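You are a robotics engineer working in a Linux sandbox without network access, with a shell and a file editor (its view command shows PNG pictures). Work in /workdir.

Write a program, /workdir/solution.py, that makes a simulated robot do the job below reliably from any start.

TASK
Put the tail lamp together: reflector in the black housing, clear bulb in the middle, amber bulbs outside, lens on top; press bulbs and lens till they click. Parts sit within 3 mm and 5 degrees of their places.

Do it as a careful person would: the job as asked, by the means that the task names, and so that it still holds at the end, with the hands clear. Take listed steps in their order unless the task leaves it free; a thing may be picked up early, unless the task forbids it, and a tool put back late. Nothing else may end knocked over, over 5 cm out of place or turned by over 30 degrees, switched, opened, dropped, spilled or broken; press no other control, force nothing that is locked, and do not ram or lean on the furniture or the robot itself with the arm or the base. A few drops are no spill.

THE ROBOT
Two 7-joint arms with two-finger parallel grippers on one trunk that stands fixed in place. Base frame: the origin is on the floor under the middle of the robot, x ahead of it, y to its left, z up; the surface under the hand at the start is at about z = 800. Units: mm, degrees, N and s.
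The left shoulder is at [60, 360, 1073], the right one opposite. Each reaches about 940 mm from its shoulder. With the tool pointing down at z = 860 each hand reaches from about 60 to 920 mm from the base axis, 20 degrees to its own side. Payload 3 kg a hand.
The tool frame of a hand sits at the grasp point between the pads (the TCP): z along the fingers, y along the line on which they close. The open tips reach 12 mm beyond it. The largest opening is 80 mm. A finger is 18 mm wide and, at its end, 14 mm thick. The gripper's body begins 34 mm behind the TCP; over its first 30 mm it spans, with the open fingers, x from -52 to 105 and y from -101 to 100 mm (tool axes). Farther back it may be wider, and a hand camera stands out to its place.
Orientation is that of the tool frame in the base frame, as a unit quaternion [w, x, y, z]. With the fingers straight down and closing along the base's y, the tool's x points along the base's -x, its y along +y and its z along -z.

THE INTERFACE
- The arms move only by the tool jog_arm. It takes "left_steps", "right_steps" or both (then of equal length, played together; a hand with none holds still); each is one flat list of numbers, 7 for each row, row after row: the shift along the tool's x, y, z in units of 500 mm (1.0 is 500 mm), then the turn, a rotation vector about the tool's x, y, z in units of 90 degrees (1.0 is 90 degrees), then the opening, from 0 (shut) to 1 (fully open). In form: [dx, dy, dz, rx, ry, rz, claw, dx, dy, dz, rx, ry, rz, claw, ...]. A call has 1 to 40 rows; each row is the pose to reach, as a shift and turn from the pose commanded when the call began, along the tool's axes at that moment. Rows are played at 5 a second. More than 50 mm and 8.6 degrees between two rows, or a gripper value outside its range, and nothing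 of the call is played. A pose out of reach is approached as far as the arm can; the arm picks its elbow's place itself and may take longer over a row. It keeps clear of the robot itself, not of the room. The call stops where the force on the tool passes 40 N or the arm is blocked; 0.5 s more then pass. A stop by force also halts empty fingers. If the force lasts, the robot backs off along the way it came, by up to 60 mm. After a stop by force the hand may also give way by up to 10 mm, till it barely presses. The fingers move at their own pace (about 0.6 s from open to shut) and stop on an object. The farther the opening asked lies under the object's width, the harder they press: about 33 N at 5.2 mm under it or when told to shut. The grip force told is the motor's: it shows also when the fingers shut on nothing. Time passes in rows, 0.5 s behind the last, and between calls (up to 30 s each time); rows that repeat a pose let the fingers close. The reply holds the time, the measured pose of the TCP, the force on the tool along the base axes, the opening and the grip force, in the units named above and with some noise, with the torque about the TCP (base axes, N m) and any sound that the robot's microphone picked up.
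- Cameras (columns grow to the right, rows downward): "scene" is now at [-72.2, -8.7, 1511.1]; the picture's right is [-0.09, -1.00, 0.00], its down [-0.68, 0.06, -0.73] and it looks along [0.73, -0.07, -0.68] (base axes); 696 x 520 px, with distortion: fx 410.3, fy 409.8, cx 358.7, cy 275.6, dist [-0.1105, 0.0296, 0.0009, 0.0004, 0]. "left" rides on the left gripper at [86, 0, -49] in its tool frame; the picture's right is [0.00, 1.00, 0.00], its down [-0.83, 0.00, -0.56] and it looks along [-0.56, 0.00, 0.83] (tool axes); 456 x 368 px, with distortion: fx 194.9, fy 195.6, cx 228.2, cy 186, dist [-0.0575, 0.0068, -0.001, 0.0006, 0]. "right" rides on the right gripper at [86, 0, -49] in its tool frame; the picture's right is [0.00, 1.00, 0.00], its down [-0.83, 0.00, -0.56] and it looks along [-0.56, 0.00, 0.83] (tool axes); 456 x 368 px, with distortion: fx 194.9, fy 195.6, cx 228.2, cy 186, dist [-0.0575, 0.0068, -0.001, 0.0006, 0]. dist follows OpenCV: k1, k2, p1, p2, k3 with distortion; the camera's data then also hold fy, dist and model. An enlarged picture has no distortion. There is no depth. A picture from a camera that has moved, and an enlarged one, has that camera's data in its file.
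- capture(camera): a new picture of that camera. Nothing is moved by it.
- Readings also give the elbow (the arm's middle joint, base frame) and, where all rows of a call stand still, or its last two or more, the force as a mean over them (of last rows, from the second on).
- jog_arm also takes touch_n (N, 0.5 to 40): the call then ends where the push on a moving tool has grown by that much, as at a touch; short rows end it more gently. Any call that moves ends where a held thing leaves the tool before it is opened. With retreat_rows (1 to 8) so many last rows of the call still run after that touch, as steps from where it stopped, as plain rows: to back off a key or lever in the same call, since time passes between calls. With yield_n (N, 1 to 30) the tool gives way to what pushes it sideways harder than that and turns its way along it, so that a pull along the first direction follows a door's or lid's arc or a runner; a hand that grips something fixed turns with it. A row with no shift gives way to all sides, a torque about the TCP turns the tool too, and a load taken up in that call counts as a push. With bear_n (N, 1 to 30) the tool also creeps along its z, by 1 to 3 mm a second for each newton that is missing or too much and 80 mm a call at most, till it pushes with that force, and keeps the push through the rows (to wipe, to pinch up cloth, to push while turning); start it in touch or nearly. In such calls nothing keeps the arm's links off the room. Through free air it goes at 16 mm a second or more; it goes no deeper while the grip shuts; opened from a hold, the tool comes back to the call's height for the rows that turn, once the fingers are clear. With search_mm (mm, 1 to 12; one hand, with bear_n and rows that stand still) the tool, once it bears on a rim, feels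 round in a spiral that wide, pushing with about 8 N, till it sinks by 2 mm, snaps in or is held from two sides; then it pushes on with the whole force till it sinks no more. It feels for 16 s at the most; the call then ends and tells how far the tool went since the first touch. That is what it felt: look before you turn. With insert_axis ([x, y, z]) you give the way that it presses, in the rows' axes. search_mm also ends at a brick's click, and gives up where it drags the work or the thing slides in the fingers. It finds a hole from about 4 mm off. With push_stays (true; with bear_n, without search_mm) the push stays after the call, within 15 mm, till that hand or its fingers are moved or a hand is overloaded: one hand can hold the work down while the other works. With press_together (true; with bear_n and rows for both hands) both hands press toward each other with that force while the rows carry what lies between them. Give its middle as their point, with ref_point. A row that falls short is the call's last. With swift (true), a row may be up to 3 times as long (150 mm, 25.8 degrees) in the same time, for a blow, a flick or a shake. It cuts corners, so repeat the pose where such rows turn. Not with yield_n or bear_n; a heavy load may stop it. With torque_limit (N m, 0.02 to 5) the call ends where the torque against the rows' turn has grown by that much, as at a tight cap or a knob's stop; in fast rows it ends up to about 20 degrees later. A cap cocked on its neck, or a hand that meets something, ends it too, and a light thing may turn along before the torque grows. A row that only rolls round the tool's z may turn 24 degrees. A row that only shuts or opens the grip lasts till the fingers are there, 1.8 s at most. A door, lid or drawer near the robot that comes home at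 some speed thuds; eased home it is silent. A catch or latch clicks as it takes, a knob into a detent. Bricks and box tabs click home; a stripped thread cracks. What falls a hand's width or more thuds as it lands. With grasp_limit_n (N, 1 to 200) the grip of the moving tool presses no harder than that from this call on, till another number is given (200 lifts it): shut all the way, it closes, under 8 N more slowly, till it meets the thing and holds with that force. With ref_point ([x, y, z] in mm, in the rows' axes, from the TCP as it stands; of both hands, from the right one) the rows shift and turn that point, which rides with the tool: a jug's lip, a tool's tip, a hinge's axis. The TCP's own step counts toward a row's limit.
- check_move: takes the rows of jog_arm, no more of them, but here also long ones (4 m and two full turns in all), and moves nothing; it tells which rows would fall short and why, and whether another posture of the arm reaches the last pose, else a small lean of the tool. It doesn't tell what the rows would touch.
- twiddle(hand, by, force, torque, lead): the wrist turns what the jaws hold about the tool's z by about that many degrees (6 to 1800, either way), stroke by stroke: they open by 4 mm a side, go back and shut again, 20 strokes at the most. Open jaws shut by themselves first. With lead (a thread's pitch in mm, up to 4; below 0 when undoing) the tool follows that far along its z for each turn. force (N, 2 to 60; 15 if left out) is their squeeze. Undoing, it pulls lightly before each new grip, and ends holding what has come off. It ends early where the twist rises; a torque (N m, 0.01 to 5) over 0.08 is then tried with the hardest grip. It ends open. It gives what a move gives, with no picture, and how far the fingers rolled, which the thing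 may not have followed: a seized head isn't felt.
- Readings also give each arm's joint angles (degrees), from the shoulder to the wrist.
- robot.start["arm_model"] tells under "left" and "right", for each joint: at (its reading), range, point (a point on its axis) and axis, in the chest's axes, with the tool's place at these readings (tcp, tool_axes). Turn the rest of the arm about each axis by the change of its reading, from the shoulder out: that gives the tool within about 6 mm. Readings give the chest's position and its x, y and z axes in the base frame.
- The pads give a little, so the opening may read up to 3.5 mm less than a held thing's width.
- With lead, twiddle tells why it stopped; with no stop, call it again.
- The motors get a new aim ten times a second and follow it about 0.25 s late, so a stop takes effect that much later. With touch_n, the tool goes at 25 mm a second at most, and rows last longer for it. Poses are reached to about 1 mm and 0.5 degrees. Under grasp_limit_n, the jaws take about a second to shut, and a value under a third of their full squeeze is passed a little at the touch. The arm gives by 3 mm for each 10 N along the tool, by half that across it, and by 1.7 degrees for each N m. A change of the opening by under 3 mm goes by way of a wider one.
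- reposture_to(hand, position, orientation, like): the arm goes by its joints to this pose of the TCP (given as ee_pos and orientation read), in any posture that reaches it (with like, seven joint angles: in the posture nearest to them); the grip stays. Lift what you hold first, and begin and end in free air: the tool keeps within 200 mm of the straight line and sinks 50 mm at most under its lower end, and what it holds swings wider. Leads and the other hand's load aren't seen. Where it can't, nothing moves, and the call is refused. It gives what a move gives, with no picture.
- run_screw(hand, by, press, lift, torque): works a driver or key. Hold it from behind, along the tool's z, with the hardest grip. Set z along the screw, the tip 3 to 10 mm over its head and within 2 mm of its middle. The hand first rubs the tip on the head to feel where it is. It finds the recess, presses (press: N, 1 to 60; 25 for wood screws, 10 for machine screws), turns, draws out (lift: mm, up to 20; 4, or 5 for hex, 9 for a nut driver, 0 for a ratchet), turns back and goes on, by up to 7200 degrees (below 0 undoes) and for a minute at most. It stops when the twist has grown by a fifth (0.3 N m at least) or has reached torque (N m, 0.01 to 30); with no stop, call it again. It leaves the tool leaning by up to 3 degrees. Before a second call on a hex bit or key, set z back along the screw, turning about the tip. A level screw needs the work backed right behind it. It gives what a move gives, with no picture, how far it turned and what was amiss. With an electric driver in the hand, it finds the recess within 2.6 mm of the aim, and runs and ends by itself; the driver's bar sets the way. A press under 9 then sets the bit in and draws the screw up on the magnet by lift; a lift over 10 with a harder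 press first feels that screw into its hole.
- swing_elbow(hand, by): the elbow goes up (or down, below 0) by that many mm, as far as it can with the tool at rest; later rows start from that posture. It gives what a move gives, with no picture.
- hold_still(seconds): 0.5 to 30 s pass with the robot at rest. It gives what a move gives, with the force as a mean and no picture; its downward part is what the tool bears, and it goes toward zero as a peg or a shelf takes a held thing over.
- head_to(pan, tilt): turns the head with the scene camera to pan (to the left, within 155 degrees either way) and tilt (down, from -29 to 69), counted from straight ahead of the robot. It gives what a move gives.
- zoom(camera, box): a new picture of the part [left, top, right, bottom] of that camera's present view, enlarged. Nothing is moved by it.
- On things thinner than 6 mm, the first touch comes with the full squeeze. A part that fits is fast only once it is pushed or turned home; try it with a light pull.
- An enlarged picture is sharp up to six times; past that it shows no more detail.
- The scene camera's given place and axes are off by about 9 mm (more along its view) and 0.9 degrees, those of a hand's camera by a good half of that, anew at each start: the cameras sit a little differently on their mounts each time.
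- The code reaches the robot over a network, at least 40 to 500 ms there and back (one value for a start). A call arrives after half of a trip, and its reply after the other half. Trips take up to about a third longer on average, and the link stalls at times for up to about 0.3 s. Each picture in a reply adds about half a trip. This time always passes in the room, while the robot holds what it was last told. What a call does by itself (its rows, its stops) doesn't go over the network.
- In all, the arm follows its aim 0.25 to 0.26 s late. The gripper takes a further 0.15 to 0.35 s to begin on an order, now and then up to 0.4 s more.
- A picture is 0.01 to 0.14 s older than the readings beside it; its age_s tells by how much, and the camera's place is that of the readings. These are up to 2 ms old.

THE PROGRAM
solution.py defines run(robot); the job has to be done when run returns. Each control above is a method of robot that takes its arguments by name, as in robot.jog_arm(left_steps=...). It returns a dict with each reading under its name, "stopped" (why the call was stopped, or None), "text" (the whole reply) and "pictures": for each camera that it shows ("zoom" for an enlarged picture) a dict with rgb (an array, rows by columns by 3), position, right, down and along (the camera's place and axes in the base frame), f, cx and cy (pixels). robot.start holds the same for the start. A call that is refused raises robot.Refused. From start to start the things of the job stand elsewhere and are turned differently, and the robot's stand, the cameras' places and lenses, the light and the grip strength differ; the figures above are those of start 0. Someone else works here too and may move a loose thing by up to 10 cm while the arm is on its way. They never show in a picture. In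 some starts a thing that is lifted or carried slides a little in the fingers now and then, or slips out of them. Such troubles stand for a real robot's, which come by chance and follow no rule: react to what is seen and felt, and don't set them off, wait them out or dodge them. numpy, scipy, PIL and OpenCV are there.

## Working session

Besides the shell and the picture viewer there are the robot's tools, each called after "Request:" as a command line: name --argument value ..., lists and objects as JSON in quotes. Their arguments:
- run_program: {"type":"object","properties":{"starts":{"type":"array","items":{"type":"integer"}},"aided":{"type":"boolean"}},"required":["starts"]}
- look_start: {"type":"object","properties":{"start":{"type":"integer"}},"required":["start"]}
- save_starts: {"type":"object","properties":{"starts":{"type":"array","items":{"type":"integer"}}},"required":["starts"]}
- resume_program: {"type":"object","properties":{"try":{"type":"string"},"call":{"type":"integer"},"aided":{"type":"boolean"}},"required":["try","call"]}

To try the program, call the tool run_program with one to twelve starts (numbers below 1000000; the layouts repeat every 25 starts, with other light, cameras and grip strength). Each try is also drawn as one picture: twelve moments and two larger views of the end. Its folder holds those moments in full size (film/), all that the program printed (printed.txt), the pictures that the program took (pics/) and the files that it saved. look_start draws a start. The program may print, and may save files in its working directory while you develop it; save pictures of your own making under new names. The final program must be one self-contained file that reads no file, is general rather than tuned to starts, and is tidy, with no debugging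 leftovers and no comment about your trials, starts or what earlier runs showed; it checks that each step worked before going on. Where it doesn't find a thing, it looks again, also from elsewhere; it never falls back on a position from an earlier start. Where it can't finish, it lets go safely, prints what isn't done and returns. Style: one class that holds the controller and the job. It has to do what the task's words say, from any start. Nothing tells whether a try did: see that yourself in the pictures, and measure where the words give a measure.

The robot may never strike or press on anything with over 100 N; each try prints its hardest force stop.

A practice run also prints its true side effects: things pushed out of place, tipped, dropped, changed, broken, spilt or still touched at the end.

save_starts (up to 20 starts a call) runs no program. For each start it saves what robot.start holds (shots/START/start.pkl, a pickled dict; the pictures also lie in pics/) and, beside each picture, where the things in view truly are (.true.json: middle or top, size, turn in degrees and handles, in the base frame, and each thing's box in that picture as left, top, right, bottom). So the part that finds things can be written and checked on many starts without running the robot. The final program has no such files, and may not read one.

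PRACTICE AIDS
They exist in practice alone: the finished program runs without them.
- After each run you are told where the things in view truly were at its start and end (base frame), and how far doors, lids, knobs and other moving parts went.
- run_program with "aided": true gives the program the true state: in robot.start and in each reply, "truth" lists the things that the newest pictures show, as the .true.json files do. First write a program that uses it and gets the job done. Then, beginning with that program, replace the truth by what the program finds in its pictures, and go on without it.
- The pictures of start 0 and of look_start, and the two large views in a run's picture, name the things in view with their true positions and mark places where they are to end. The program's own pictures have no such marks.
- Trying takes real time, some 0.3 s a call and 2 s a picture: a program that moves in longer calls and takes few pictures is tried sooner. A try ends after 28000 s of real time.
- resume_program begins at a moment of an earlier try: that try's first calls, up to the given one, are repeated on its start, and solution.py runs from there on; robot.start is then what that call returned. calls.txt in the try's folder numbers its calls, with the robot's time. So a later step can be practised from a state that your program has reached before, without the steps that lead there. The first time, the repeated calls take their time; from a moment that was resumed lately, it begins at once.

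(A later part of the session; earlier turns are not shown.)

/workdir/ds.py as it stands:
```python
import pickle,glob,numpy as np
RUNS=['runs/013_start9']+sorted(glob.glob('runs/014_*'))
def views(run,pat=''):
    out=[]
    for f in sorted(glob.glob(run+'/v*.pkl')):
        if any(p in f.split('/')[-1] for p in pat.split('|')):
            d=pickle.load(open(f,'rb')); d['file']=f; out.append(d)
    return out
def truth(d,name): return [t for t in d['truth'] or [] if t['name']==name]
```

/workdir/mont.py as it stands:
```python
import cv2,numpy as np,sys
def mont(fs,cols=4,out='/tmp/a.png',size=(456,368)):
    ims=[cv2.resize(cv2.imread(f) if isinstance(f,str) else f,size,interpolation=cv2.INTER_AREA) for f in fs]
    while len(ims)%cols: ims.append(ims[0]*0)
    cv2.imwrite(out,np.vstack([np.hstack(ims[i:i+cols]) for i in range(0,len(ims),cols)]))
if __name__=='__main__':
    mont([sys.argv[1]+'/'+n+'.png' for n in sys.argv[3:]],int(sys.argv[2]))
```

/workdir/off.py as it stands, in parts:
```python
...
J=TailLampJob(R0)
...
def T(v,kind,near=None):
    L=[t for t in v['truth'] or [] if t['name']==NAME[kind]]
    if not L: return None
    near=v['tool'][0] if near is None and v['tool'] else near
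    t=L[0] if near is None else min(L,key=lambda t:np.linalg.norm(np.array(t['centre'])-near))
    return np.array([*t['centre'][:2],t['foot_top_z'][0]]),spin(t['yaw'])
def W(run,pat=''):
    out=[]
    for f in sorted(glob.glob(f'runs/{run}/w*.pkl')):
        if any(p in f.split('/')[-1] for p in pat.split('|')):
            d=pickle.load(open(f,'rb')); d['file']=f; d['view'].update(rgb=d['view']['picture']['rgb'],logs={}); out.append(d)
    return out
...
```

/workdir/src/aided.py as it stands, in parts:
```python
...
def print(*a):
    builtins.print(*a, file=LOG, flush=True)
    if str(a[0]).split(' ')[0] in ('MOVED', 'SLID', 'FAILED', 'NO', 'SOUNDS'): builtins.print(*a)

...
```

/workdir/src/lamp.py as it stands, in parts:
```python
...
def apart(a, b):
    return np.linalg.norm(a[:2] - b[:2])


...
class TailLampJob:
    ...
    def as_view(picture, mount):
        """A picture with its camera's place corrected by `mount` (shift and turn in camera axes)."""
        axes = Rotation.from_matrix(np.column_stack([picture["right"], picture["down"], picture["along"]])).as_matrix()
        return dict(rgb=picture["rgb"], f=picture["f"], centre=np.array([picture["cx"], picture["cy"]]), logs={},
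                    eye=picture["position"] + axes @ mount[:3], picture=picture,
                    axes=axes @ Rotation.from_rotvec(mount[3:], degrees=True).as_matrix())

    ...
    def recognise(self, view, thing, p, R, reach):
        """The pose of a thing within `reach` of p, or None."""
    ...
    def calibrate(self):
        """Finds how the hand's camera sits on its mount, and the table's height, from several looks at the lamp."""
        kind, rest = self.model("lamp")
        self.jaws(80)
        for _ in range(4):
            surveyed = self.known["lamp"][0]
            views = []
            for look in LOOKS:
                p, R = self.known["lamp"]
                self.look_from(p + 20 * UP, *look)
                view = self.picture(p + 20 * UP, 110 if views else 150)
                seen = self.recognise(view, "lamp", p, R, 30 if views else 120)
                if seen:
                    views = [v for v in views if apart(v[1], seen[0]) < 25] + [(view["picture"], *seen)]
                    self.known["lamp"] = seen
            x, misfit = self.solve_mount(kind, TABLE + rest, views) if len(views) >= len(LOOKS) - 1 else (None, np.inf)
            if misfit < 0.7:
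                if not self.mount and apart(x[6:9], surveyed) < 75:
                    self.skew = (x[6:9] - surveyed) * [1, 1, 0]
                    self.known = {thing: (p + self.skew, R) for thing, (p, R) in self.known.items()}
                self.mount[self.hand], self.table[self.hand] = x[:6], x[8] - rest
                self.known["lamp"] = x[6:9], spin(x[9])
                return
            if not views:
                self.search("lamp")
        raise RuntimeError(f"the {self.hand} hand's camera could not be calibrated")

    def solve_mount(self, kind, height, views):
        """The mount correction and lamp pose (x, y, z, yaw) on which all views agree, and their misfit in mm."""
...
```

```bash
cd /workdir && sed -n 760,1100p src/lamp.py; cat build.sh; cat src/dev.py
```

```text
        p = np.r_[p[:2], self.table[self.hand] + rest]
        self.look_from(p + 20 * UP, 140, -23, 170)
        score, q, Q = self.match(self.picture(p + 20 * UP, 40), kind, p, np.eye(3), (4, 4, 0), (0, 0, 90), gap=1)[0]
        if score > SURE["standing_bulb"]:
            self.known[kind], self.rest[kind] = (q, Q), rest
        return score > SURE["standing_bulb"]

    def recover_bulb(self, kind, p):
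        """Gets a fallen bulb to stand: it is laid on the table where the reflector was, and from there stood on the lens."""
        endwise = False
        for _ in range(8):
            seen = self.find_fallen(kind, p)
            if not seen:
                return False
            q, Q = seen
            height = q[2] - self.table[self.hand]
            rest = min(SUPPORTS, key=lambda rest: abs(rest + GLASS - height))
            if Q[2, 2] > 0.85 and not self.over_lamp(q) and self.stands(kind, q, rest):
                return True
            flat = height < 15
            endwise = endwise and flat
            axis = Q[:, 2]
            tips = q + 8 * axis[2] * axis - 6 * UP
            if self.over_lamp(q):
                tips[2] = max(tips[2], self.table[self.hand] + RIM + 0.5)
            grip = self.reach_for(tips, np.degrees(np.arctan2(axis[1], axis[0])) + 90 * endwise)
            dome = tool_axes(*grip[3:])[:, 0] @ axis
            if flat and dome > 0.5 and grip[4] == 0:
                self.search("lens")
                lens, L = self.known["lens"]
                angles = self.bearing(self.hand, lens) - 140 * SIDE[self.hand], -90, 0
                along = tool_axes(*angles)[:, 2]
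                place = lens - 62 * np.sign(along @ L[:, 0]) * L[:, 0] + (SUPPORTS[-1] + GLASS) * UP
                p = self.transfer(kind, grip, np.r_[place - 6 * along, angles], BULB["width"])
                if self.stands(kind, p + 6 * along, SUPPORTS[-1]):
                    return True
            else:
                place = self.origin["reflector"][0]
                yaw = self.bearing(self.hand, place) - SIDE[self.hand] * (90 if endwise else 180 * (dome > 0))
                p = self.transfer(kind, grip, np.r_[place + 22 * UP, yaw, grip[4], 0], BULB["tall" if endwise else "width"])
            endwise = not endwise and apart(p, q) < 20
        return False

    def drag_lens(self, p, R):
        """Draws the lens away from the lamp with the shut fingertips on its top; tells where it was left."""
        across = spin(heading(R))[:, 1]
        way = 30 * np.sign(across @ (p - self.socket(0)[0])) * across
        top = self.reach_for(p + PARTS["lens"]["tall"] * R[:, 2], heading(R))
        self.jaws(0)
        self.travel(offset_by(top, 60 * UP))
        self.move(offset_by(top, 15 * UP), step=10, touch_n=3)
        self.lift(-25, step=2, touch_n=2)
        self.move(offset_by(self.aim[self.hand], way), step=2, bear_n=4)
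        self.aim[self.hand] = stance(*self.pose(self.hand), top[3])
        self.rise()
        self.jaws(80)
        return p + way

    def recover_box(self, kind, p, R):
        """Finds the fallen reflector or lens, and gets it to lie level with room for the fingers beside it."""
        place, home = self.origin[kind]
        for _ in range(5):
            seen = self.sight_box(kind, self.look_twice(np.r_[p[:2], TABLE + 20], 260, 170), p, R)
            if not seen:
                return False
            p, R = seen
            level = R[2, 2] > 0.995 and p[2] < self.table[self.hand] + 5
            if kind == "lens":
                free = not any(self.over_lamp(p + side * R[:, 1], 14) for side in (-42, 42))
            else:
                free = apart(p, place) < 25
            if level and free:
                self.known[kind] = p, spin(heading(R))
                return True
            if kind == "lens" and (level or abs(R[2, 1]) > 0.35):
                p = self.drag_lens(p, R)
            else:
                # The reflector is taken from inside, by its two partitions.
                across, width = (0, PARTS[kind]["width"]) if kind == "lens" else (90, PARTITIONS)
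                grip = self.reach_for(p + 10 * R[:, 2], heading(R) + across, R[:, 2])
                pitch = -np.degrees(np.arcsin(tool_axes(*grip[3:])[:, 0] @ R[:, 2]))
                p = self.transfer(kind, grip, np.r_[place + 22 * UP, grip[3] + wrap(heading(home) - heading(R)), pitch, 0], width)
                R = spin(self.aim[self.hand][3] - across)
            R = spin(heading(R))
        return False

    # ---- Carrying and fitting

    def held_pose(self):
        tcp, axes = self.pose(self.hand)
        return tcp + axes @ self.held["p"], axes @ self.held["R"]

    def holding(self):
        return self.now[self.hand + "_opening"] > PARTS[self.held["kind"]]["width"] - 5

    def slid(self):
        """Looks at the held part and notes how it sits in the fingers now; tells whether it has slid."""
        kind = self.held["kind"]
        p, R = self.held_pose()
        tcp, tool = self.pose(self.hand)
        axes = spin(heading(tool))
        view = self.picture(p + 20 * UP, 32 if kind in BULBS else 110)
        stayed = self.match(view, kind, p, R, (1, 2, 0), gap=0.6, axes=axes)[0]
        if kind in BULBS:
            _, q, Q = self.match(view, kind, p, R, (8, 2, 10), gap=1.5, axes=axes)[0]
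            moved = self.match(view, kind, q, Q, (3, 1, 3), (0, 11, 40), gap=0.8, axes=axes)[0]
        else:
            moved = self.match(view, kind, p, R, (12, 2, 10), (0, 8, 2), axes=axes)[0]
        slid = moved[0] > stayed[0] + 0.06
        _, q, Q = moved if slid else stayed
        self.held.update(p=tool.T @ (q - tcp), R=tool.T @ Q)
        return slid

    def stance_for(self, offset, height, nudge=(0, 0)):
        """The stance that puts the held part's foot at a height over its place in the lamp."""
        p, R = self.socket(offset)
        end = self.held["end"]
        options = [stance(p + R @ np.r_[nudge, height] - axes @ self.held["p"], axes, end)
                   for axes in (R @ self.held["R"].T, spin(180) @ R @ self.held["R"].T)]
        return min(options, key=lambda option: abs(option[3] - end))

    def sight_lamp(self, offset):
        """Measures the lamp past the held part, from higher up if need be; tells whether two looks agreed."""
        for up in (0, 0, 40, 130, 40, 0, 40):
            before = self.known["lamp"][0]
            over = self.stance_for(offset, CARRY)
            ahead, aside, _ = spin(over[3]).T
            aside = aside * np.sign(aside @ (self.shoulder[self.hand] - over[:3]))
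            way = 15 * ahead if self.held["kind"] in BULBS else (102 + 0.6 * up) * aside
            self.travel(offset_by(over, way + up * UP), step=25)
            if not self.holding():
                break
            if self.measure("lamp", 135, 115 + 0.6 * up) and apart(before, self.known["lamp"][0]) < 6 and up < 100:
                return True
        return False

    def sight_slot(self, offset):
        """Corrects the lamp's place by the slot of a socket, looked at from close by."""
        p, R = self.socket(offset)
        score, q, _ = self.match(self.picture(p + 20 * UP, 35), "slot", p, R, (2.5, 2.5, 0), gap=1.2)[0]
        if score > SURE["slot"]:
            self.known["lamp"] = self.known["lamp"][0] + q - p, R

    def entered(self):
        part = PARTS[self.held["kind"]]
        height = self.held_pose()[0][2] - self.table[self.hand]
        return self.holding() and (self.clicked() or height < (part["entry"] + part["guided"]) / 2)

    def feel_in(self):
        """Circles the held part on the rim that it has met, bearing down lightly, so that it finds its way in."""
        start = self.aim[self.hand]
        spiral = np.tile(circle(8), (3, 1)) * np.linspace(0.8, 3, 24)[:, None]
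        self.move([offset_by(start, way) for way in spiral] + [start], step=1, bear_n=2)
        self.aim[self.hand] = stance(*self.pose(self.hand), start[3])

    def lower_in(self, offset):
        """Carries the held part to the lamp and guides it into its place; tells whether that worked."""
        kind = self.held["kind"]
        part = PARTS[kind]
        for attempt, nudge in enumerate(NUDGES if kind in BULBS else NUDGES[:2]):
            if not self.sight_lamp(offset):
                return False
            if kind in BULBS:
                self.sight_slot(offset)
            if attempt or kind in BULBS:
                self.slid()
            if (self.move(self.stance_for(offset, CARRY), step=25)
                    and self.move(self.stance_for(offset, part["entry"] + 10), step=10, touch_n=4)
                    and self.holding() and (kind not in BULBS or self.in_place("lamp"))):
                self.slid()
                if self.settle(self.stance_for(offset, part["entry"] + 2.5, nudge), step=5, touch_n=4):
                    self.lift(self.stance_for(offset, part["guided"])[2] - self.aim[self.hand][2], step=1.5, touch_n=4)
                    if kind not in BULBS and self.holding() and not self.entered():
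                        self.feel_in()
                    if self.entered():
                        return True
            if not self.holding():
                break
        return False

    def put_back(self):
        """Lowers the held part to where it was taken."""
        home = self.held["home"]
        self.travel(offset_by(home, CARRY * UP), step=25)
        self.move(offset_by(home, 20 * UP), step=10, touch_n=4)
        self.settle(home, step=3, touch_n=3)

    def let_go(self):
        self.jaws(PARTS[self.held["kind"]]["width"] + 14)
        self.held = None

    def clicked(self):
        return self.sounds[-1:] == ["snap"]

    def press(self):
        """Pushes down in small steps until the click."""
        for _ in range(8):
            if self.clicked() or self.now[self.hand + "_wrist_force"][2] > 22:
                break
            self.lift(-1.5, step=0.75)

    def sits_in_lamp(self, kind, offset):
        """Looks whether a part stands upright in its place in the lamp."""
        p, R = self.socket(offset)
        yaw, pitch = self.aim[self.hand][3:5]
        seat = PARTS[kind]["seat"]
        if kind in BULBS:
            self.travel(np.r_[self.grasp_point(kind, p + 40 * UP, R, yaw, pitch), yaw, pitch, 0], step=15)
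            self.measure("lamp", 10)
            p, R = self.socket(offset)
            score, q, Q = self.match(self.picture(p + 30 * UP, 40), kind, p + (seat + 2) * UP, R, (3, 3, 3), gap=1, axes=R)[0]
            return self.clicked() or score > SURE["seated_bulb"]
        self.travel(np.r_[p + 125 * UP, yaw + wrap(heading(R) - yaw), pitch, 0], step=20)
        score, q, Q = self.match(self.picture(p + 30 * UP, 110), kind, p + seat * UP, R, (8, 8, 8), (6, 6, 4), axes=R)[0]
        if score < SURE[kind] or abs(q[2] - p[2] - seat) > 3 or Q[2, 2] < np.cos(np.radians(3)):
            return False
        self.known["lamp"] = q, spin(heading(Q))
        return True

    def press_home(self, kind, offset):
        """Presses a bulb or the lens down with the shut fingertips; tells whether it has clicked."""
        for _ in range(3):
            if self.clicked():
                break
            self.jaws(0)
            angles = self.aim[self.hand][3:]
            top = self.socket(offset)[0] + (PARTS[kind]["seat"] + PARTS[kind]["tall"]) * UP
            self.settle(np.r_[top - 3 * UP - 22 * tool_axes(*angles)[:, 2], angles], step=10, touch_n=4)
            if not self.lift(-10, step=1.5, touch_n=3):
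                self.press()
            self.lift(20, step=15)
        return self.clicked()

    def fit(self, kind, offset):
        """Brings one part into the lamp and checks that it sits there."""
        self.origin.pop(kind, None)
        for _ in range(8):
            self.pick(kind, offset)
            self.sounds = []
            if self.lower_in(offset):
                if kind == "lens":
                    self.press()
            elif self.holding():
                self.put_back()
            p, R = self.held_pose()
            self.let_go()
            near = apart(p, self.socket(offset)[0]) < 40
            if near and self.sits_in_lamp(kind, offset) and (kind == "reflector" or self.press_home(kind, offset)):
                self.fitted.append((kind, offset))
                self.known[kind], self.rest[kind] = self.origin[kind], PARTS[kind]["rest"]
                return
            self.known[kind] = p, spin(heading(R))
            if not (self.recover_bulb(kind, p) if kind in BULBS else self.recover_box(kind, *self.known[kind])):
                self.search(kind)
            self.search("lamp")
        raise RuntimeError(f"the {named(kind)} does not stay in the lamp")

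    def run(self):
        steps = (("reflector", 0), ("clear", 0), ("amber", -50), ("amber", 50), ("lens", 0))
        try:
            for self.hand in HANDS:
                self.park()
            for thing in ("lamp", "reflector", "amber", "clear", "lens"):
                self.search(thing)
            self.use("right")
            for kind, offset in steps:
                self.fit(kind, offset)
        except (RuntimeError, self.robot.Refused) as trouble:
            print(f"Stopped: {trouble}. Not fitted:", ", ".join(named(kind) for kind, _ in steps[len(self.fitted):]))
            if self.held:
                if self.holding():
                    self.put_back()
                self.let_go()
        else:
            print("The tail lamp is together.")
        self.park()


def run(robot):
    TailLampJob(robot).run()
#!/bin/sh
cd /workdir; cat src/lamp.py src/dev.py > solution.py; python -m py_compile solution.py


import pickle, time, traceback
LOG = open('log.txt', 'w')
np.set_printoptions(suppress=True, precision=2, linewidth=200)
def log(*a): print(*a, file=LOG, flush=True)
def short(v):
    if isinstance(v, np.ndarray): return f'yaw{heading(v):.1f}' if v.shape == (3, 3) else str(v.round(2))
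    if isinstance(v, (tuple, list)): return '(' + ' '.join(short(x) for x in v[:10]) + ')'
    if isinstance(v, dict): return 'view'
    if isinstance(v, (float, np.floating)): return f'{v:.2f}'
    return str(v)

class Dev(TailLampJob):
    n = 0; calls = 0; stack = []; events = []; truth = None
    def jog(self, rows, **opt):
        ok = super().jog(rows, **opt); L = self.now; h = self.hand; self.calls += 1
        log(f"    {L['time_s']:.1f} {h[0]}", opt or '', L[h+'_ee_pos'], 'F', L[h+'_wrist_force'], 'M', L[h+'_moment'], 'op', L[h+'_opening'], L[h+'_finger_force'], 'q47', L[h+'_joint angles'][3], L[h+'_joint angles'][6], (L['stopped'] or '')[:200 if L['stopped'] and 'as much as' not in L['stopped'] else 40], L.get('heard', ''), [v for k, v in L.items() if 'out of reach' in k] or '')
        if L['stopped'] and 'as much as' not in L['stopped']: self.events.append('STOP ' + L['stopped'][:80])
        if any('out of reach' in k for k in L): self.events.append('REACH')
        if L.get('heard') and L['heard'] != 'snap': self.events.append(L['heard'])
        return ok
    def picture(self, point, radius, camera=None):
        v = super().picture(point, radius, camera); self.n += 1; h = v['camera']
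        tag = '_'.join(self.stack[-2:]).replace(' ', '')
        d = dict(view={k: x for k, x in v.items() if k not in ('rgb', 'logs')}, tag=tag, hand=h, tool=self.pose(self.hand), aim=self.aim.get(h), known=dict(self.known), held=self.held and dict(self.held), fitted=list(self.fitted), table=dict(self.table), mount=dict(self.mount), truth=self.robot.truth)
        pickle.dump(d, open(f'w{self.n:03d}_{tag}.pkl', 'wb')); log('    pic', self.n, tag)
        return v
    def match(self, view, kind, *a, **k):
        f = super().match(view, kind, *a, **k)
        if self.stack[-1].split(':')[0] != 'solve_mount' and not (kind in BULBS and a[2] == (2, 2, 0) and f[0][0] < 0.3):
            log('      match', kind, a[2], short(f[0]), f'tilt{np.degrees(np.arccos(min(1, f[0][2][2, 2]))):.1f}', [round(x[0], 2) for x in f[1:] if apart(x[1], f[0][1]) > 8][:2])
        return f

def traced(name):
    f = getattr(TailLampJob, name)
    def g(self, *a, **k):
        self.stack.append(name + (':' + a[0] if a and isinstance(a[0], str) else ''))
        log('>', name, short([x for x in a if not isinstance(x, list)]))
        try: r = f(self, *a, **k)
        finally: self.stack.pop()
        if r is not None: log('<', name, short(r))
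        if name == 'slid' and r:
            p, R = self.held_pose(); self.events.append('slid ' + self.held['kind']); log('   held', self.held['p'], short(R))
        if name == 'pick': log('   held', self.held['p'], short(self.held_pose()[1]), self.aim[self.hand][3])
        if name == 'search' and self.mount: self.events.append('search ' + a[0])
        if name == 'sight_lamp':
            self.sights = getattr(self, 'sights', 0) + 1
            if self.sights > 1: self.events.append('retry ' + self.held['kind'])
        if name == 'pick': self.sights = 0
        if name == 'transfer': self.events.append(f'transfer {a[0]} p{a[2][4]:.0f} w{a[3]} moved {apart(r, a[1]):.0f}')
        if name == 'drag_lens': self.events.append('drag')
        if name == 'stands': self.events.append(f'stands {r}')
        if name in ('find_fallen', 'sight_box'): self.events.append('found ' + (f'{r[0].round()} tilt {np.degrees(np.arccos(min(1, r[1][2, 2]))):.0f}' if r else 'nothing')); tr = [(t['centre'], t['tilt']) for t in self.robot.truth or [] if a[0] in t['name']]; log('   TRUTH', tr); self.events[-1] += ' T' + str(min(tr, key=lambda t: apart(np.array(t[0]), r[0] if r else np.zeros(3)))) if tr else ''
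        if name == 'feel_in': self.events.append('feel ' + self.held['kind'])
        return r
    setattr(Dev, name, g)
for name in 'fit pick plan approach lower_in sight_lamp slid sight_slot press_home feel_in press sits_in_lamp search survey calibrate solve_mount put_back in_place recover_bulb recover_box stands find_fallen sight_bulb sight_box reach_for transfer drag_lens'.split(): traced(name)

class Spy:
    truth = None
    def __init__(self, robot): self.r = robot; self.start = robot.start; self.Refused = robot.Refused; self.count = 0
    def __getattr__(self, name):
        f = getattr(self.r, name)
        def g(**k):
            rep = f(**k); self.count += 1
            if name == 'zoom': self.truth = rep.pop('truth', None)
            return rep
        return g

def run(robot):
    job = Dev(Spy(robot)); t = time.process_time()
    try: job.run()
    except Exception: log(traceback.format_exc()); print(traceback.format_exc()[-600:])
    print(job.events, f"t={job.now['time_s']:.0f} cpu={time.process_time() - t:.0f} pics={job.n}")
```

```bash
cd /workdir && ls -d */039* 2>/dev/null | head -20; ls; cat off.py
```

```text
runs/039_start400
runs/039_start401
runs/039_start402
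runs/039_start403
runs/039_start404
runs/039_start405
runs/039_start406
runs/039_start407
runs/039_start408
runs/039_start409
runs/039_start410
runs/039_start411
__pycache__
base.py
build.sh
cal.py
ds.py
gold.pkl
gold.py
gold2.pkl
goldz.pkl
mont.py
mounts.pkl
objview.py
off.py
pics
reach.py
retry.py
runs
shots
solution.py
src
start0
sum.py
t1.py
t10.py
t11.py
t12.py
t2.py
t20.py
t21.py
t22.py
t23.py
t3.py
t30.py
t31.py
t32.py
t4.py
t5.py
t6.py
t7.py
t8.py
t9.py
views.py
vt.py
import sys; sys.path.insert(0,'src')
from lamp import *
import lamp,pickle,glob,time
from ds import views,truth,RUNS
from mont import mont
np.set_printoptions(suppress=True,linewidth=200,precision=2)
class R0: start=pickle.load(open('/workdir/shots/0/start.pkl','rb'))
J=TailLampJob(R0)
G=pickle.load(open('gold2.pkl','rb')); Z=pickle.load(open('goldz.pkl','rb'))
NAME=dict(housing='tail lamp housing',reflector='lamp reflector',lens='tail lamp lens',clear='clear bulb',amber='amber bulb')
def V(v):
    k=(v['file'].rsplit('/',1)[0],v['hand']); J.table[v['hand']]=Z.get(k,800.)
    return dict(J.as_view(v['view'],G.get(k,np.zeros(6))),camera=v['hand'])
def T(v,kind,near=None):
    L=[t for t in v['truth'] or [] if t['name']==NAME[kind]]
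    if not L: return None
    near=v['tool'][0] if near is None and v['tool'] else near
    t=L[0] if near is None else min(L,key=lambda t:np.linalg.norm(np.array(t['centre'])-near))
    return np.array([*t['centre'][:2],t['foot_top_z'][0]]),spin(t['yaw'])
def W(run,pat=''):
    out=[]
    for f in sorted(glob.glob(f'runs/{run}/w*.pkl')):
        if any(p in f.split('/')[-1] for p in pat.split('|')):
            d=pickle.load(open(f,'rb')); d['file']=f; d['view'].update(rgb=d['view']['picture']['rgb'],logs={}); out.append(d)
    return out
def draw(view,kind,p,R,im=None,col=(0,255,0)):
    im=view['rgb'][...,::-1].copy() if im is None else im; m=J.outline(kind,(view['eye']-p)@R)
    for u in J.project(view,m[:,:3]@R.T+p): cv2.circle(im,tuple(int(a*8) for a in np.clip(u,-1e4,1e4)),6,col,-1,cv2.LINE_AA,3)
    return im
def label(im,txt): im=np.ascontiguousarray(im); cv2.putText(im,txt,(3,14),0,.45,(0,255,255),1); return im
def show(run,pat='',cols=5,size=(365,298),out='/tmp/a.png'):
    mont([label(cv2.resize(d['view']['rgb'][...,::-1].copy(),size,interpolation=cv2.INTER_AREA),d['file'].split('/')[-1][1:-4]) for d in W(run,pat)],cols,size=size,out=out)
if __name__=='__main__': show(*sys.argv[1:3])
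```

```bash
cd /workdir && grep -v "pic " runs/039_start406/log.txt | cut -c1-170 | sed -n 1,140p | grep -v "^    [0-9]" | head -110
```

```text
> search (lamp)
> survey (lamp)
      match housing (330, 330, 0) (0.61 [ 778.74 -146.36  800.  ] yaw118.1) tilt0.0 [0.41, 0.36]
      match housing (12, 12, np.float64(62.21202938339176)) (0.60 [ 782.55 -146.93  797.06] yaw118.1) tilt0.0 []
      match housing (12, 12, np.float64(62.21202938339176)) (0.60 [ 783.18 -147.12  796.46] yaw118.2) tilt0.0 []
      match housing (12, 12, np.float64(62.21202938339176)) (0.41 [ 801.52 -190.2   800.14] yaw117.5) tilt0.0 []
      match housing (12, 12, np.float64(62.21202938339176)) (0.36 [ 759.1  -103.4   796.14] yaw120.0) tilt0.0 []
      match housing (12, 12, np.float64(62.21202938339176)) (0.20 [ 807.81 -212.76  827.63] yaw143.2) tilt0.0 []
< survey True
> search (reflector)
> survey (reflector)
      match reflector (330, 330, 0) (0.48 [660.65  94.76 800.  ] yaw92.1) tilt0.0 [0.28, 0.15]
      match reflector (12, 12, np.float64(62.21202938339176)) (0.61 [645.03  93.05 814.81] yaw91.9) tilt0.0 []
      match reflector (12, 12, np.float64(62.21202938339176)) (0.23 [635.65 124.38 822.51] yaw92.4) tilt0.0 []
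      match reflector (12, 12, np.float64(62.21202938339176)) (0.16 [957.33 134.46 834.06] yaw1.9) tilt0.0 []
      match reflector (12, 12, np.float64(62.21202938339176)) (0.14 [ 746.35 -137.72  800.32] yaw117.8) tilt0.0 []
      match reflector (12, 12, np.float64(62.21202938339176)) (0.11 [ 576.29 -251.13  840.82] yaw173.3) tilt0.0 []
< survey True
> search (amber)
> survey (amber)
< survey True
> search (clear)
> survey (clear)
      match clear (110, 6, 0) (0.57 [765.82  45.13 810.  ] yaw73.8) tilt0.0 [0.2, 0.13]
< survey True
> search (lens)
> survey (lens)
      match lens (330, 330, 0) (0.53 [ 665.98 -216.11  800.  ] yaw88.9) tilt0.0 [0.11]
      match lens (12, 12, np.float64(62.21202938339176)) (0.54 [ 659.27 -214.19  806.26] yaw88.5) tilt0.0 []
      match lens (12, 12, np.float64(62.21202938339176)) (0.54 [ 659.27 -214.19  806.26] yaw88.5) tilt0.0 []
      match lens (12, 12, np.float64(62.21202938339176)) (0.54 [ 659.8  -214.33  805.75] yaw88.5) tilt0.0 []
      match lens (12, 12, np.float64(62.21202938339176)) (0.54 [ 658.46 -213.92  807.05] yaw88.4) tilt0.0 []
      match lens (12, 12, np.float64(62.21202938339176)) (0.11 [ 656.45 -251.24  771.81] yaw136.5) tilt0.0 []
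< survey True
> calibrate ()
      match housing (120, 120, 0) (0.48 [ 784.58 -135.79  800.  ] yaw120.1) tilt0.0 [0.33, 0.31]
      match housing (12, 12, 24) (0.64 [ 776.26 -141.1   811.04] yaw120.0) tilt0.0 []
      match housing (12, 12, 24) (0.38 [753.33 -96.52 808.79] yaw119.2) tilt0.0 []
      match housing (12, 12, 24) (0.34 [ 795.94 -186.51  816.89] yaw118.6) tilt0.0 []
      match housing (12, 12, 24) (0.19 [ 710.79 -123.88  808.54] yaw33.5) tilt0.0 []
      match housing (12, 12, 24) (0.13 [ 705.17 -101.55  807.87] yaw-172.7) tilt0.0 []
      match housing (30, 30, 0) (0.37 [ 780.71 -131.97  800.  ] yaw120.5) tilt0.0 [0.21, 0.17]
      match housing (12, 12, 24) (0.66 [ 775.69 -141.18  810.01] yaw119.9) tilt0.0 []
      match housing (12, 12, 24) (0.66 [ 775.72 -141.12  809.93] yaw120.0) tilt0.0 []
      match housing (12, 12, 24) (0.26 [ 775.15 -141.48  810.47] yaw135.8) tilt0.0 []
      match housing (12, 12, 24) (0.18 [ 752.73 -137.02  799.97] yaw88.5) tilt0.0 []
      match housing (12, 12, 24) (0.17 [ 818.23 -162.88  793.45] yaw133.9) tilt0.0 []
      match housing (30, 30, 0) (0.33 [ 786.85 -140.4   800.  ] yaw120.0) tilt0.0 [0.22, 0.17]
      match housing (12, 12, 24) (0.62 [ 774.85 -140.68  811.76] yaw120.1) tilt0.0 []
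      match housing (12, 12, 24) (0.26 [ 772.74 -140.22  814.02] yaw135.6) tilt0.0 []
      match housing (12, 12, 24) (0.12 [ 783.12 -141.3   806.86] yaw100.4) tilt0.0 []
      match housing (12, 12, 24) (0.14 [ 748.35 -101.31  815.01] yaw121.7) tilt0.0 []
      match housing (12, 12, 24) (0.10 [ 752.54 -119.59  790.68] yaw154.0) tilt0.0 []
      match housing (30, 30, 0) (0.53 [ 760.91 -134.89  800.  ] yaw120.0) tilt0.0 [0.19, 0.14]
      match housing (12, 12, 24) (0.72 [ 762.36 -135.26  806.63] yaw120.0) tilt0.0 []
      match housing (12, 12, 24) (0.72 [ 762.29 -135.3   806.53] yaw120.0) tilt0.0 []
      match housing (12, 12, 24) (0.42 [ 786.95 -178.58  805.25] yaw119.9) tilt0.0 []
      match housing (12, 12, 24) (0.15 [ 763.03 -134.47  807.83] yaw138.5) tilt0.0 []
      match housing (12, 12, 24) (0.07 [ 804.99 -136.1   794.05] yaw64.2) tilt0.0 []
      match housing (30, 30, 0) (0.60 [ 760.04 -135.24  800.  ] yaw120.2) tilt0.0 [0.19, 0.13]
      match housing (12, 12, 24) (0.70 [ 762.38 -134.84  806.36] yaw120.2) tilt0.0 []
      match housing (12, 12, 24) (0.70 [ 762.34 -134.68  806.47] yaw120.2) tilt0.0 []
      match housing (12, 12, 24) (0.25 [ 762.63 -134.7   807.53] yaw136.6) tilt0.0 []
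      match housing (12, 12, 24) (0.13 [ 766.18 -133.67  821.78] yaw139.6) tilt0.0 []
      match housing (12, 12, 24) (0.15 [732.82 -95.01 807.55] yaw127.9) tilt0.0 []
      match housing (30, 30, 0) (0.56 [ 762.44 -131.69  800.  ] yaw119.6) tilt0.0 [0.15, 0.08]
      match housing (12, 12, 24) (0.71 [ 760.72 -134.81  807.63] yaw119.6) tilt0.0 []
      match housing (12, 12, 24) (0.71 [ 760.79 -134.9   807.73] yaw119.6) tilt0.0 []
      match housing (12, 12, 24) (0.71 [ 760.8  -134.88  807.73] yaw119.6) tilt0.0 []
      match housing (12, 12, 24) (0.16 [ 776.16 -119.06  802.47] yaw140.9) tilt0.0 []
      match housing (12, 12, 24) (0.19 [ 790.77 -172.47  800.41] yaw125.4) tilt0.0 []
      match housing (30, 30, 0) (0.63 [ 757.3  -146.74  800.  ] yaw119.9) tilt0.0 [0.4, 0.14]
      match housing (12, 12, 24) (0.69 [ 757.74 -146.6   804.44] yaw119.9) tilt0.0 []
      match housing (12, 12, 24) (0.40 [ 732.36 -103.94  798.67] yaw120.1) tilt0.0 []
      match housing (12, 12, 24) (0.13 [ 773.13 -137.56  816.99] yaw100.3) tilt0.0 []
      match housing (12, 12, 24) (0.13 [ 783.67 -102.32  810.59] yaw-178.7) tilt0.0 []
      match housing (12, 12, 24) (0.15 [ 743.4  -152.28  801.26] yaw101.4) tilt0.0 []
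      match housing (30, 30, 0) (0.60 [ 758.12 -145.82  800.  ] yaw119.9) tilt0.0 [0.13, 0.11]
      match housing (12, 12, 24) (0.71 [ 758.67 -146.42  804.46] yaw119.8) tilt0.0 []
      match housing (12, 12, 24) (0.71 [ 758.63 -146.39  804.46] yaw119.8) tilt0.0 []
      match housing (12, 12, 24) (0.71 [ 758.58 -146.39  804.34] yaw119.8) tilt0.0 []
      match housing (12, 12, 24) (0.12 [ 757.05 -147.16  805.56] yaw137.8) tilt0.0 []
      match housing (12, 12, 24) (0.11 [ 783.52 -120.3   815.57] yaw164.4) tilt0.0 []
      match housing (120, 120, 0) (0.47 [ 785.77 -135.98  800.  ] yaw119.8) tilt0.0 [0.33, 0.31]
      match housing (12, 12, 24) (0.63 [ 776.38 -140.66  811.04] yaw120.1) tilt0.0 []
      match housing (12, 12, 24) (0.38 [751.85 -96.94 810.44] yaw119.7) tilt0.0 []
      match housing (12, 12, 24) (0.36 [ 797.62 -185.31  815.83] yaw120.6) tilt0.0 []
      match housing (12, 12, 24) (0.18 [ 706.74 -129.97  816.25] yaw36.3) tilt0.0 []
      match housing (12, 12, 24) (0.15 [ 706.92 -107.96  807.24] yaw-163.7) tilt0.0 []
      match housing (30, 30, 0) (0.37 [ 780.32 -132.17  800.  ] yaw120.6) tilt0.0 [0.15, 0.13]
      match housing (12, 12, 24) (0.66 [ 775.49 -141.14  809.89] yaw120.0) tilt0.0 []
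      match housing (12, 12, 24) (0.66 [ 775.52 -141.26  809.97] yaw120.0) tilt0.0 []
      match housing (12, 12, 24) (0.66 [ 775.47 -141.28  809.97] yaw120.0) tilt0.0 []
      match housing (12, 12, 24) (0.18 [ 816.05 -167.26  799.65] yaw135.3) tilt0.0 []
      match housing (12, 12, 24) (0.17 [ 753.51 -134.13  797.58] yaw88.7) tilt0.0 []
      match housing (30, 30, 0) (0.33 [ 786.86 -140.53  800.  ] yaw120.2) tilt0.0 [0.22, 0.17]
      match housing (12, 12, 24) (0.63 [ 774.75 -140.77  811.77] yaw120.1) tilt0.0 []
      match housing (12, 12, 24) (0.25 [ 774.72 -141.04  811.94] yaw135.6) tilt0.0 []
      match housing (12, 12, 24) (0.12 [ 782.36 -140.68  807.41] yaw100.3) tilt0.0 []
      match housing (12, 12, 24) (0.36 [749.39 -97.37 812.22] yaw119.8) tilt0.0 []
      match housing (12, 12, 24) (0.09 [ 764.53 -121.79  785.78] yaw160.1) tilt0.0 []
      match housing (30, 30, 0) (0.51 [ 760.89 -134.9   800.  ] yaw120.0) tilt0.0 [0.19, 0.15]
      match housing (12, 12, 24) (0.72 [ 762.48 -135.51  806.74] yaw119.9) tilt0.0 []
      match housing (12, 12, 24) (0.72 [ 762.45 -135.43  806.74] yaw120.0) tilt0.0 []
      match housing (12, 12, 24) (0.42 [ 787.09 -178.8   805.39] yaw119.9) tilt0.0 []
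      match housing (12, 12, 24) (0.16 [ 776.64 -123.07  806.44] yaw140.8) tilt0.0 []
      match housing (12, 12, 24) (0.12 [ 807.42 -133.13  803.45] yaw66.1) tilt0.0 []
      match housing (30, 30, 0) (0.60 [ 759.97 -134.83  800.  ] yaw120.3) tilt0.0 [0.18, 0.14]
      match housing (12, 12, 24) (0.70 [ 762.21 -134.28  806.47] yaw120.0) tilt0.0 []
      match housing (12, 12, 24) (0.70 [ 762.26 -134.44  806.26] yaw120.2) tilt0.0 []
```

```bash
cd /workdir && python - <<'EOF'
import re
s=open('src/lamp.py').read()
s=s.replace('''                seen = self.recognise(view, "lamp", p, R, 30 if views else 120)
                if seen:
                    views = [v for v in views if apart(v[1], seen[0]) < 25] + [(view["picture"], *seen)]
''','''                seen = self.recognise(view, "lamp", p, R, 45 if views else 120)
                if seen:
                    views.append((view["picture"], *seen))
''')
open('src/lamp.py','w').write(s)
EOF
cat > t40.py <<'EOF'
from off import *
import sys
rng=np.random.default_rng(int(sys.argv[1]))
def cal(run,extra):
    D=W(run,'calibrate')[:8]
    J.mount={}; J.table=dict(left=800.,right=800.,scene=800.); J.fitted=[]
    p,R=D[0]['known']['lamp']; views=[]
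    for d in D:
        pic=dict(d['view']['picture'])
        v=J.as_view(pic,extra)
        pic.update(position=v['eye'],right=v['axes'][:,0],down=v['axes'][:,1],along=v['axes'][:,2])
        view=dict(J.as_view(pic,np.zeros(6)),camera='right')
        seen=J.recognise(view,'lamp',p,R,45 if views else 120)
        if seen: views.append((pic,*seen)); p,R=seen
    if len(views)<7: print(run,extra,'views',len(views)); return
    x,m=J.solve_mount('housing',800.,views)
    t=T(D[0],'housing')
    spread=max(apart(a[1],b[1]) for a in views for b in views)
    print(run,extra,'n',len(views),'spread %.0f'%spread,'x',x[:6],'misfit %.2f'%m,'err',x[6:9]-t[0] if t else None,flush=True)
for run in sys.argv[2:]:
    cal(run,np.zeros(6))
    for k in range(2):
        cal(run,(rng.normal(size=6)*[4,4,8,.5,.5,.5]).round(1))
EOF
(python t40.py 1 039_start403 039_start400 039_start401 > /tmp/o1 &  python t40.py 2 039_start406 039_start402 039_start404 > /tmp/o2; wait); cat /tmp/o1 /tmp/o2
```

```text
039_start403 [0. 0. 0. 0. 0. 0.] n 8 spread 28 x [ 5.77  7.01  4.67 -0.77  0.25 -0.2 ] misfit 0.28 err [ 0.75 -0.83  0.19]
039_start403 [ 1.4  3.3  2.6 -0.7  0.5  0.2] n 8 spread 12 x [ 4.17  3.57  1.93 -0.12 -0.2  -0.4 ] misfit 0.27 err [ 0.71 -0.85  0.35]
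039_start403 [-2.1  2.3  2.9  0.1  0.   0.3] n 8 spread 27 x [ 7.84  4.61  1.64 -0.9   0.26 -0.48] misfit 0.30 err [ 0.74 -0.85  0.29]
039_start400 [0. 0. 0. 0. 0. 0.] n 8 spread 15 x [ 6.58  1.01  5.22  0.35 -0.03  0.44] misfit 0.27 err [0.47 0.34 0.12]
039_start400 [-2.9 -0.7 -3.9  0.3  0.  -0.1] n 8 spread 22 x [ 9.45  1.74  9.19  0.06 -0.03  0.53] misfit 0.29 err [ 0.52  0.35 -0.  ]
039_start400 [-3.1 -1.   0.1 -0.1  0.6  0.5] n 8 spread 16 x [ 9.67  1.9   5.04  0.44 -0.64 -0.05] misfit 0.31 err [0.45 0.34 0.22]
039_start401 [0. 0. 0. 0. 0. 0.] n 8 spread 6 x [-2.04 -2.29 -3.08 -0.17  0.1   0.24] misfit 0.21 err [-0.15  0.82  0.06]
039_start401 [-10.8  -7.6  -1.4  -0.2   0.1   0.1] n 8 spread 23 x [ 8.79  5.26 -1.7   0.03  0.    0.15] misfit 0.26 err [-0.16  0.78  0.1 ]
039_start401 [ 8.5 -4.4 -3.   1.   0.3  0.3] n 8 spread 29 x [-10.49   2.2   -0.19  -1.16  -0.21  -0.06] misfit 0.30 err [-0.18  0.79  0.13]
039_start406 [0. 0. 0. 0. 0. 0.] n 8 spread 28 x [ 0.72 -9.68  3.13  0.54  0.09  0.28] misfit 0.29 err [-0.85  0.82  0.41]
039_start406 [ 0.8 -2.1 -3.3 -1.2  0.9  0.6] n 8 spread 39 x [-0.34 -7.95  6.38  1.7  -0.8  -0.3 ] misfit 0.37 err [-0.82  0.86  0.28]
039_start406 [-1.3  3.1  2.2 -0.3  0.5 -0.2] n 8 spread 39 x [  2.09 -12.85   0.85   0.83  -0.41   0.48] misfit 0.33 err [-0.85  0.84  0.4 ]
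039_start402 [0. 0. 0. 0. 0. 0.] n 8 spread 15 x [ 0.48 -4.07 -2.96  0.46 -0.09  0.69] misfit 0.28 err [-0.48  1.21 -0.1 ]
039_start402 [-1.3 -3.2  3.6 -0.   0.3 -0.3] n 8 spread 11 x [ 1.97 -0.83 -6.66  0.47 -0.42  1.  ] misfit 0.29 err [-0.48  1.23 -0.06]
039_start402 [ 0.5 -3.6  6.7  0.1  0.2  0.2] n 8 spread 11 x [ 0.08 -0.5  -9.48  0.38 -0.3   0.5 ] misfit 0.27 err [-0.44  1.26 -0.33]
039_start404 [0. 0. 0. 0. 0. 0.] n 8 spread 11 x [ 0.88  3.66  4.05 -0.11 -0.59 -0.14] misfit 0.19 err [ 0.67 -0.38 -0.55]
039_start404 [-4.   3.1 16.5 -0.8 -0.9 -0.8] n 8 spread 18 x [  4.68   0.74 -12.24   0.7    0.3    0.63] misfit 0.24 err [ 0.73 -0.36 -0.78]
039_start404 [3.4 0.5 8.6 0.4 0.1 0.1] n 8 spread 19 x [-2.45  3.18 -4.35 -0.48 -0.71 -0.25] misfit 0.22 err [ 0.73 -0.37 -0.74]
```

```bash
cd /workdir && ./build.sh
```

```text
(no output)
```

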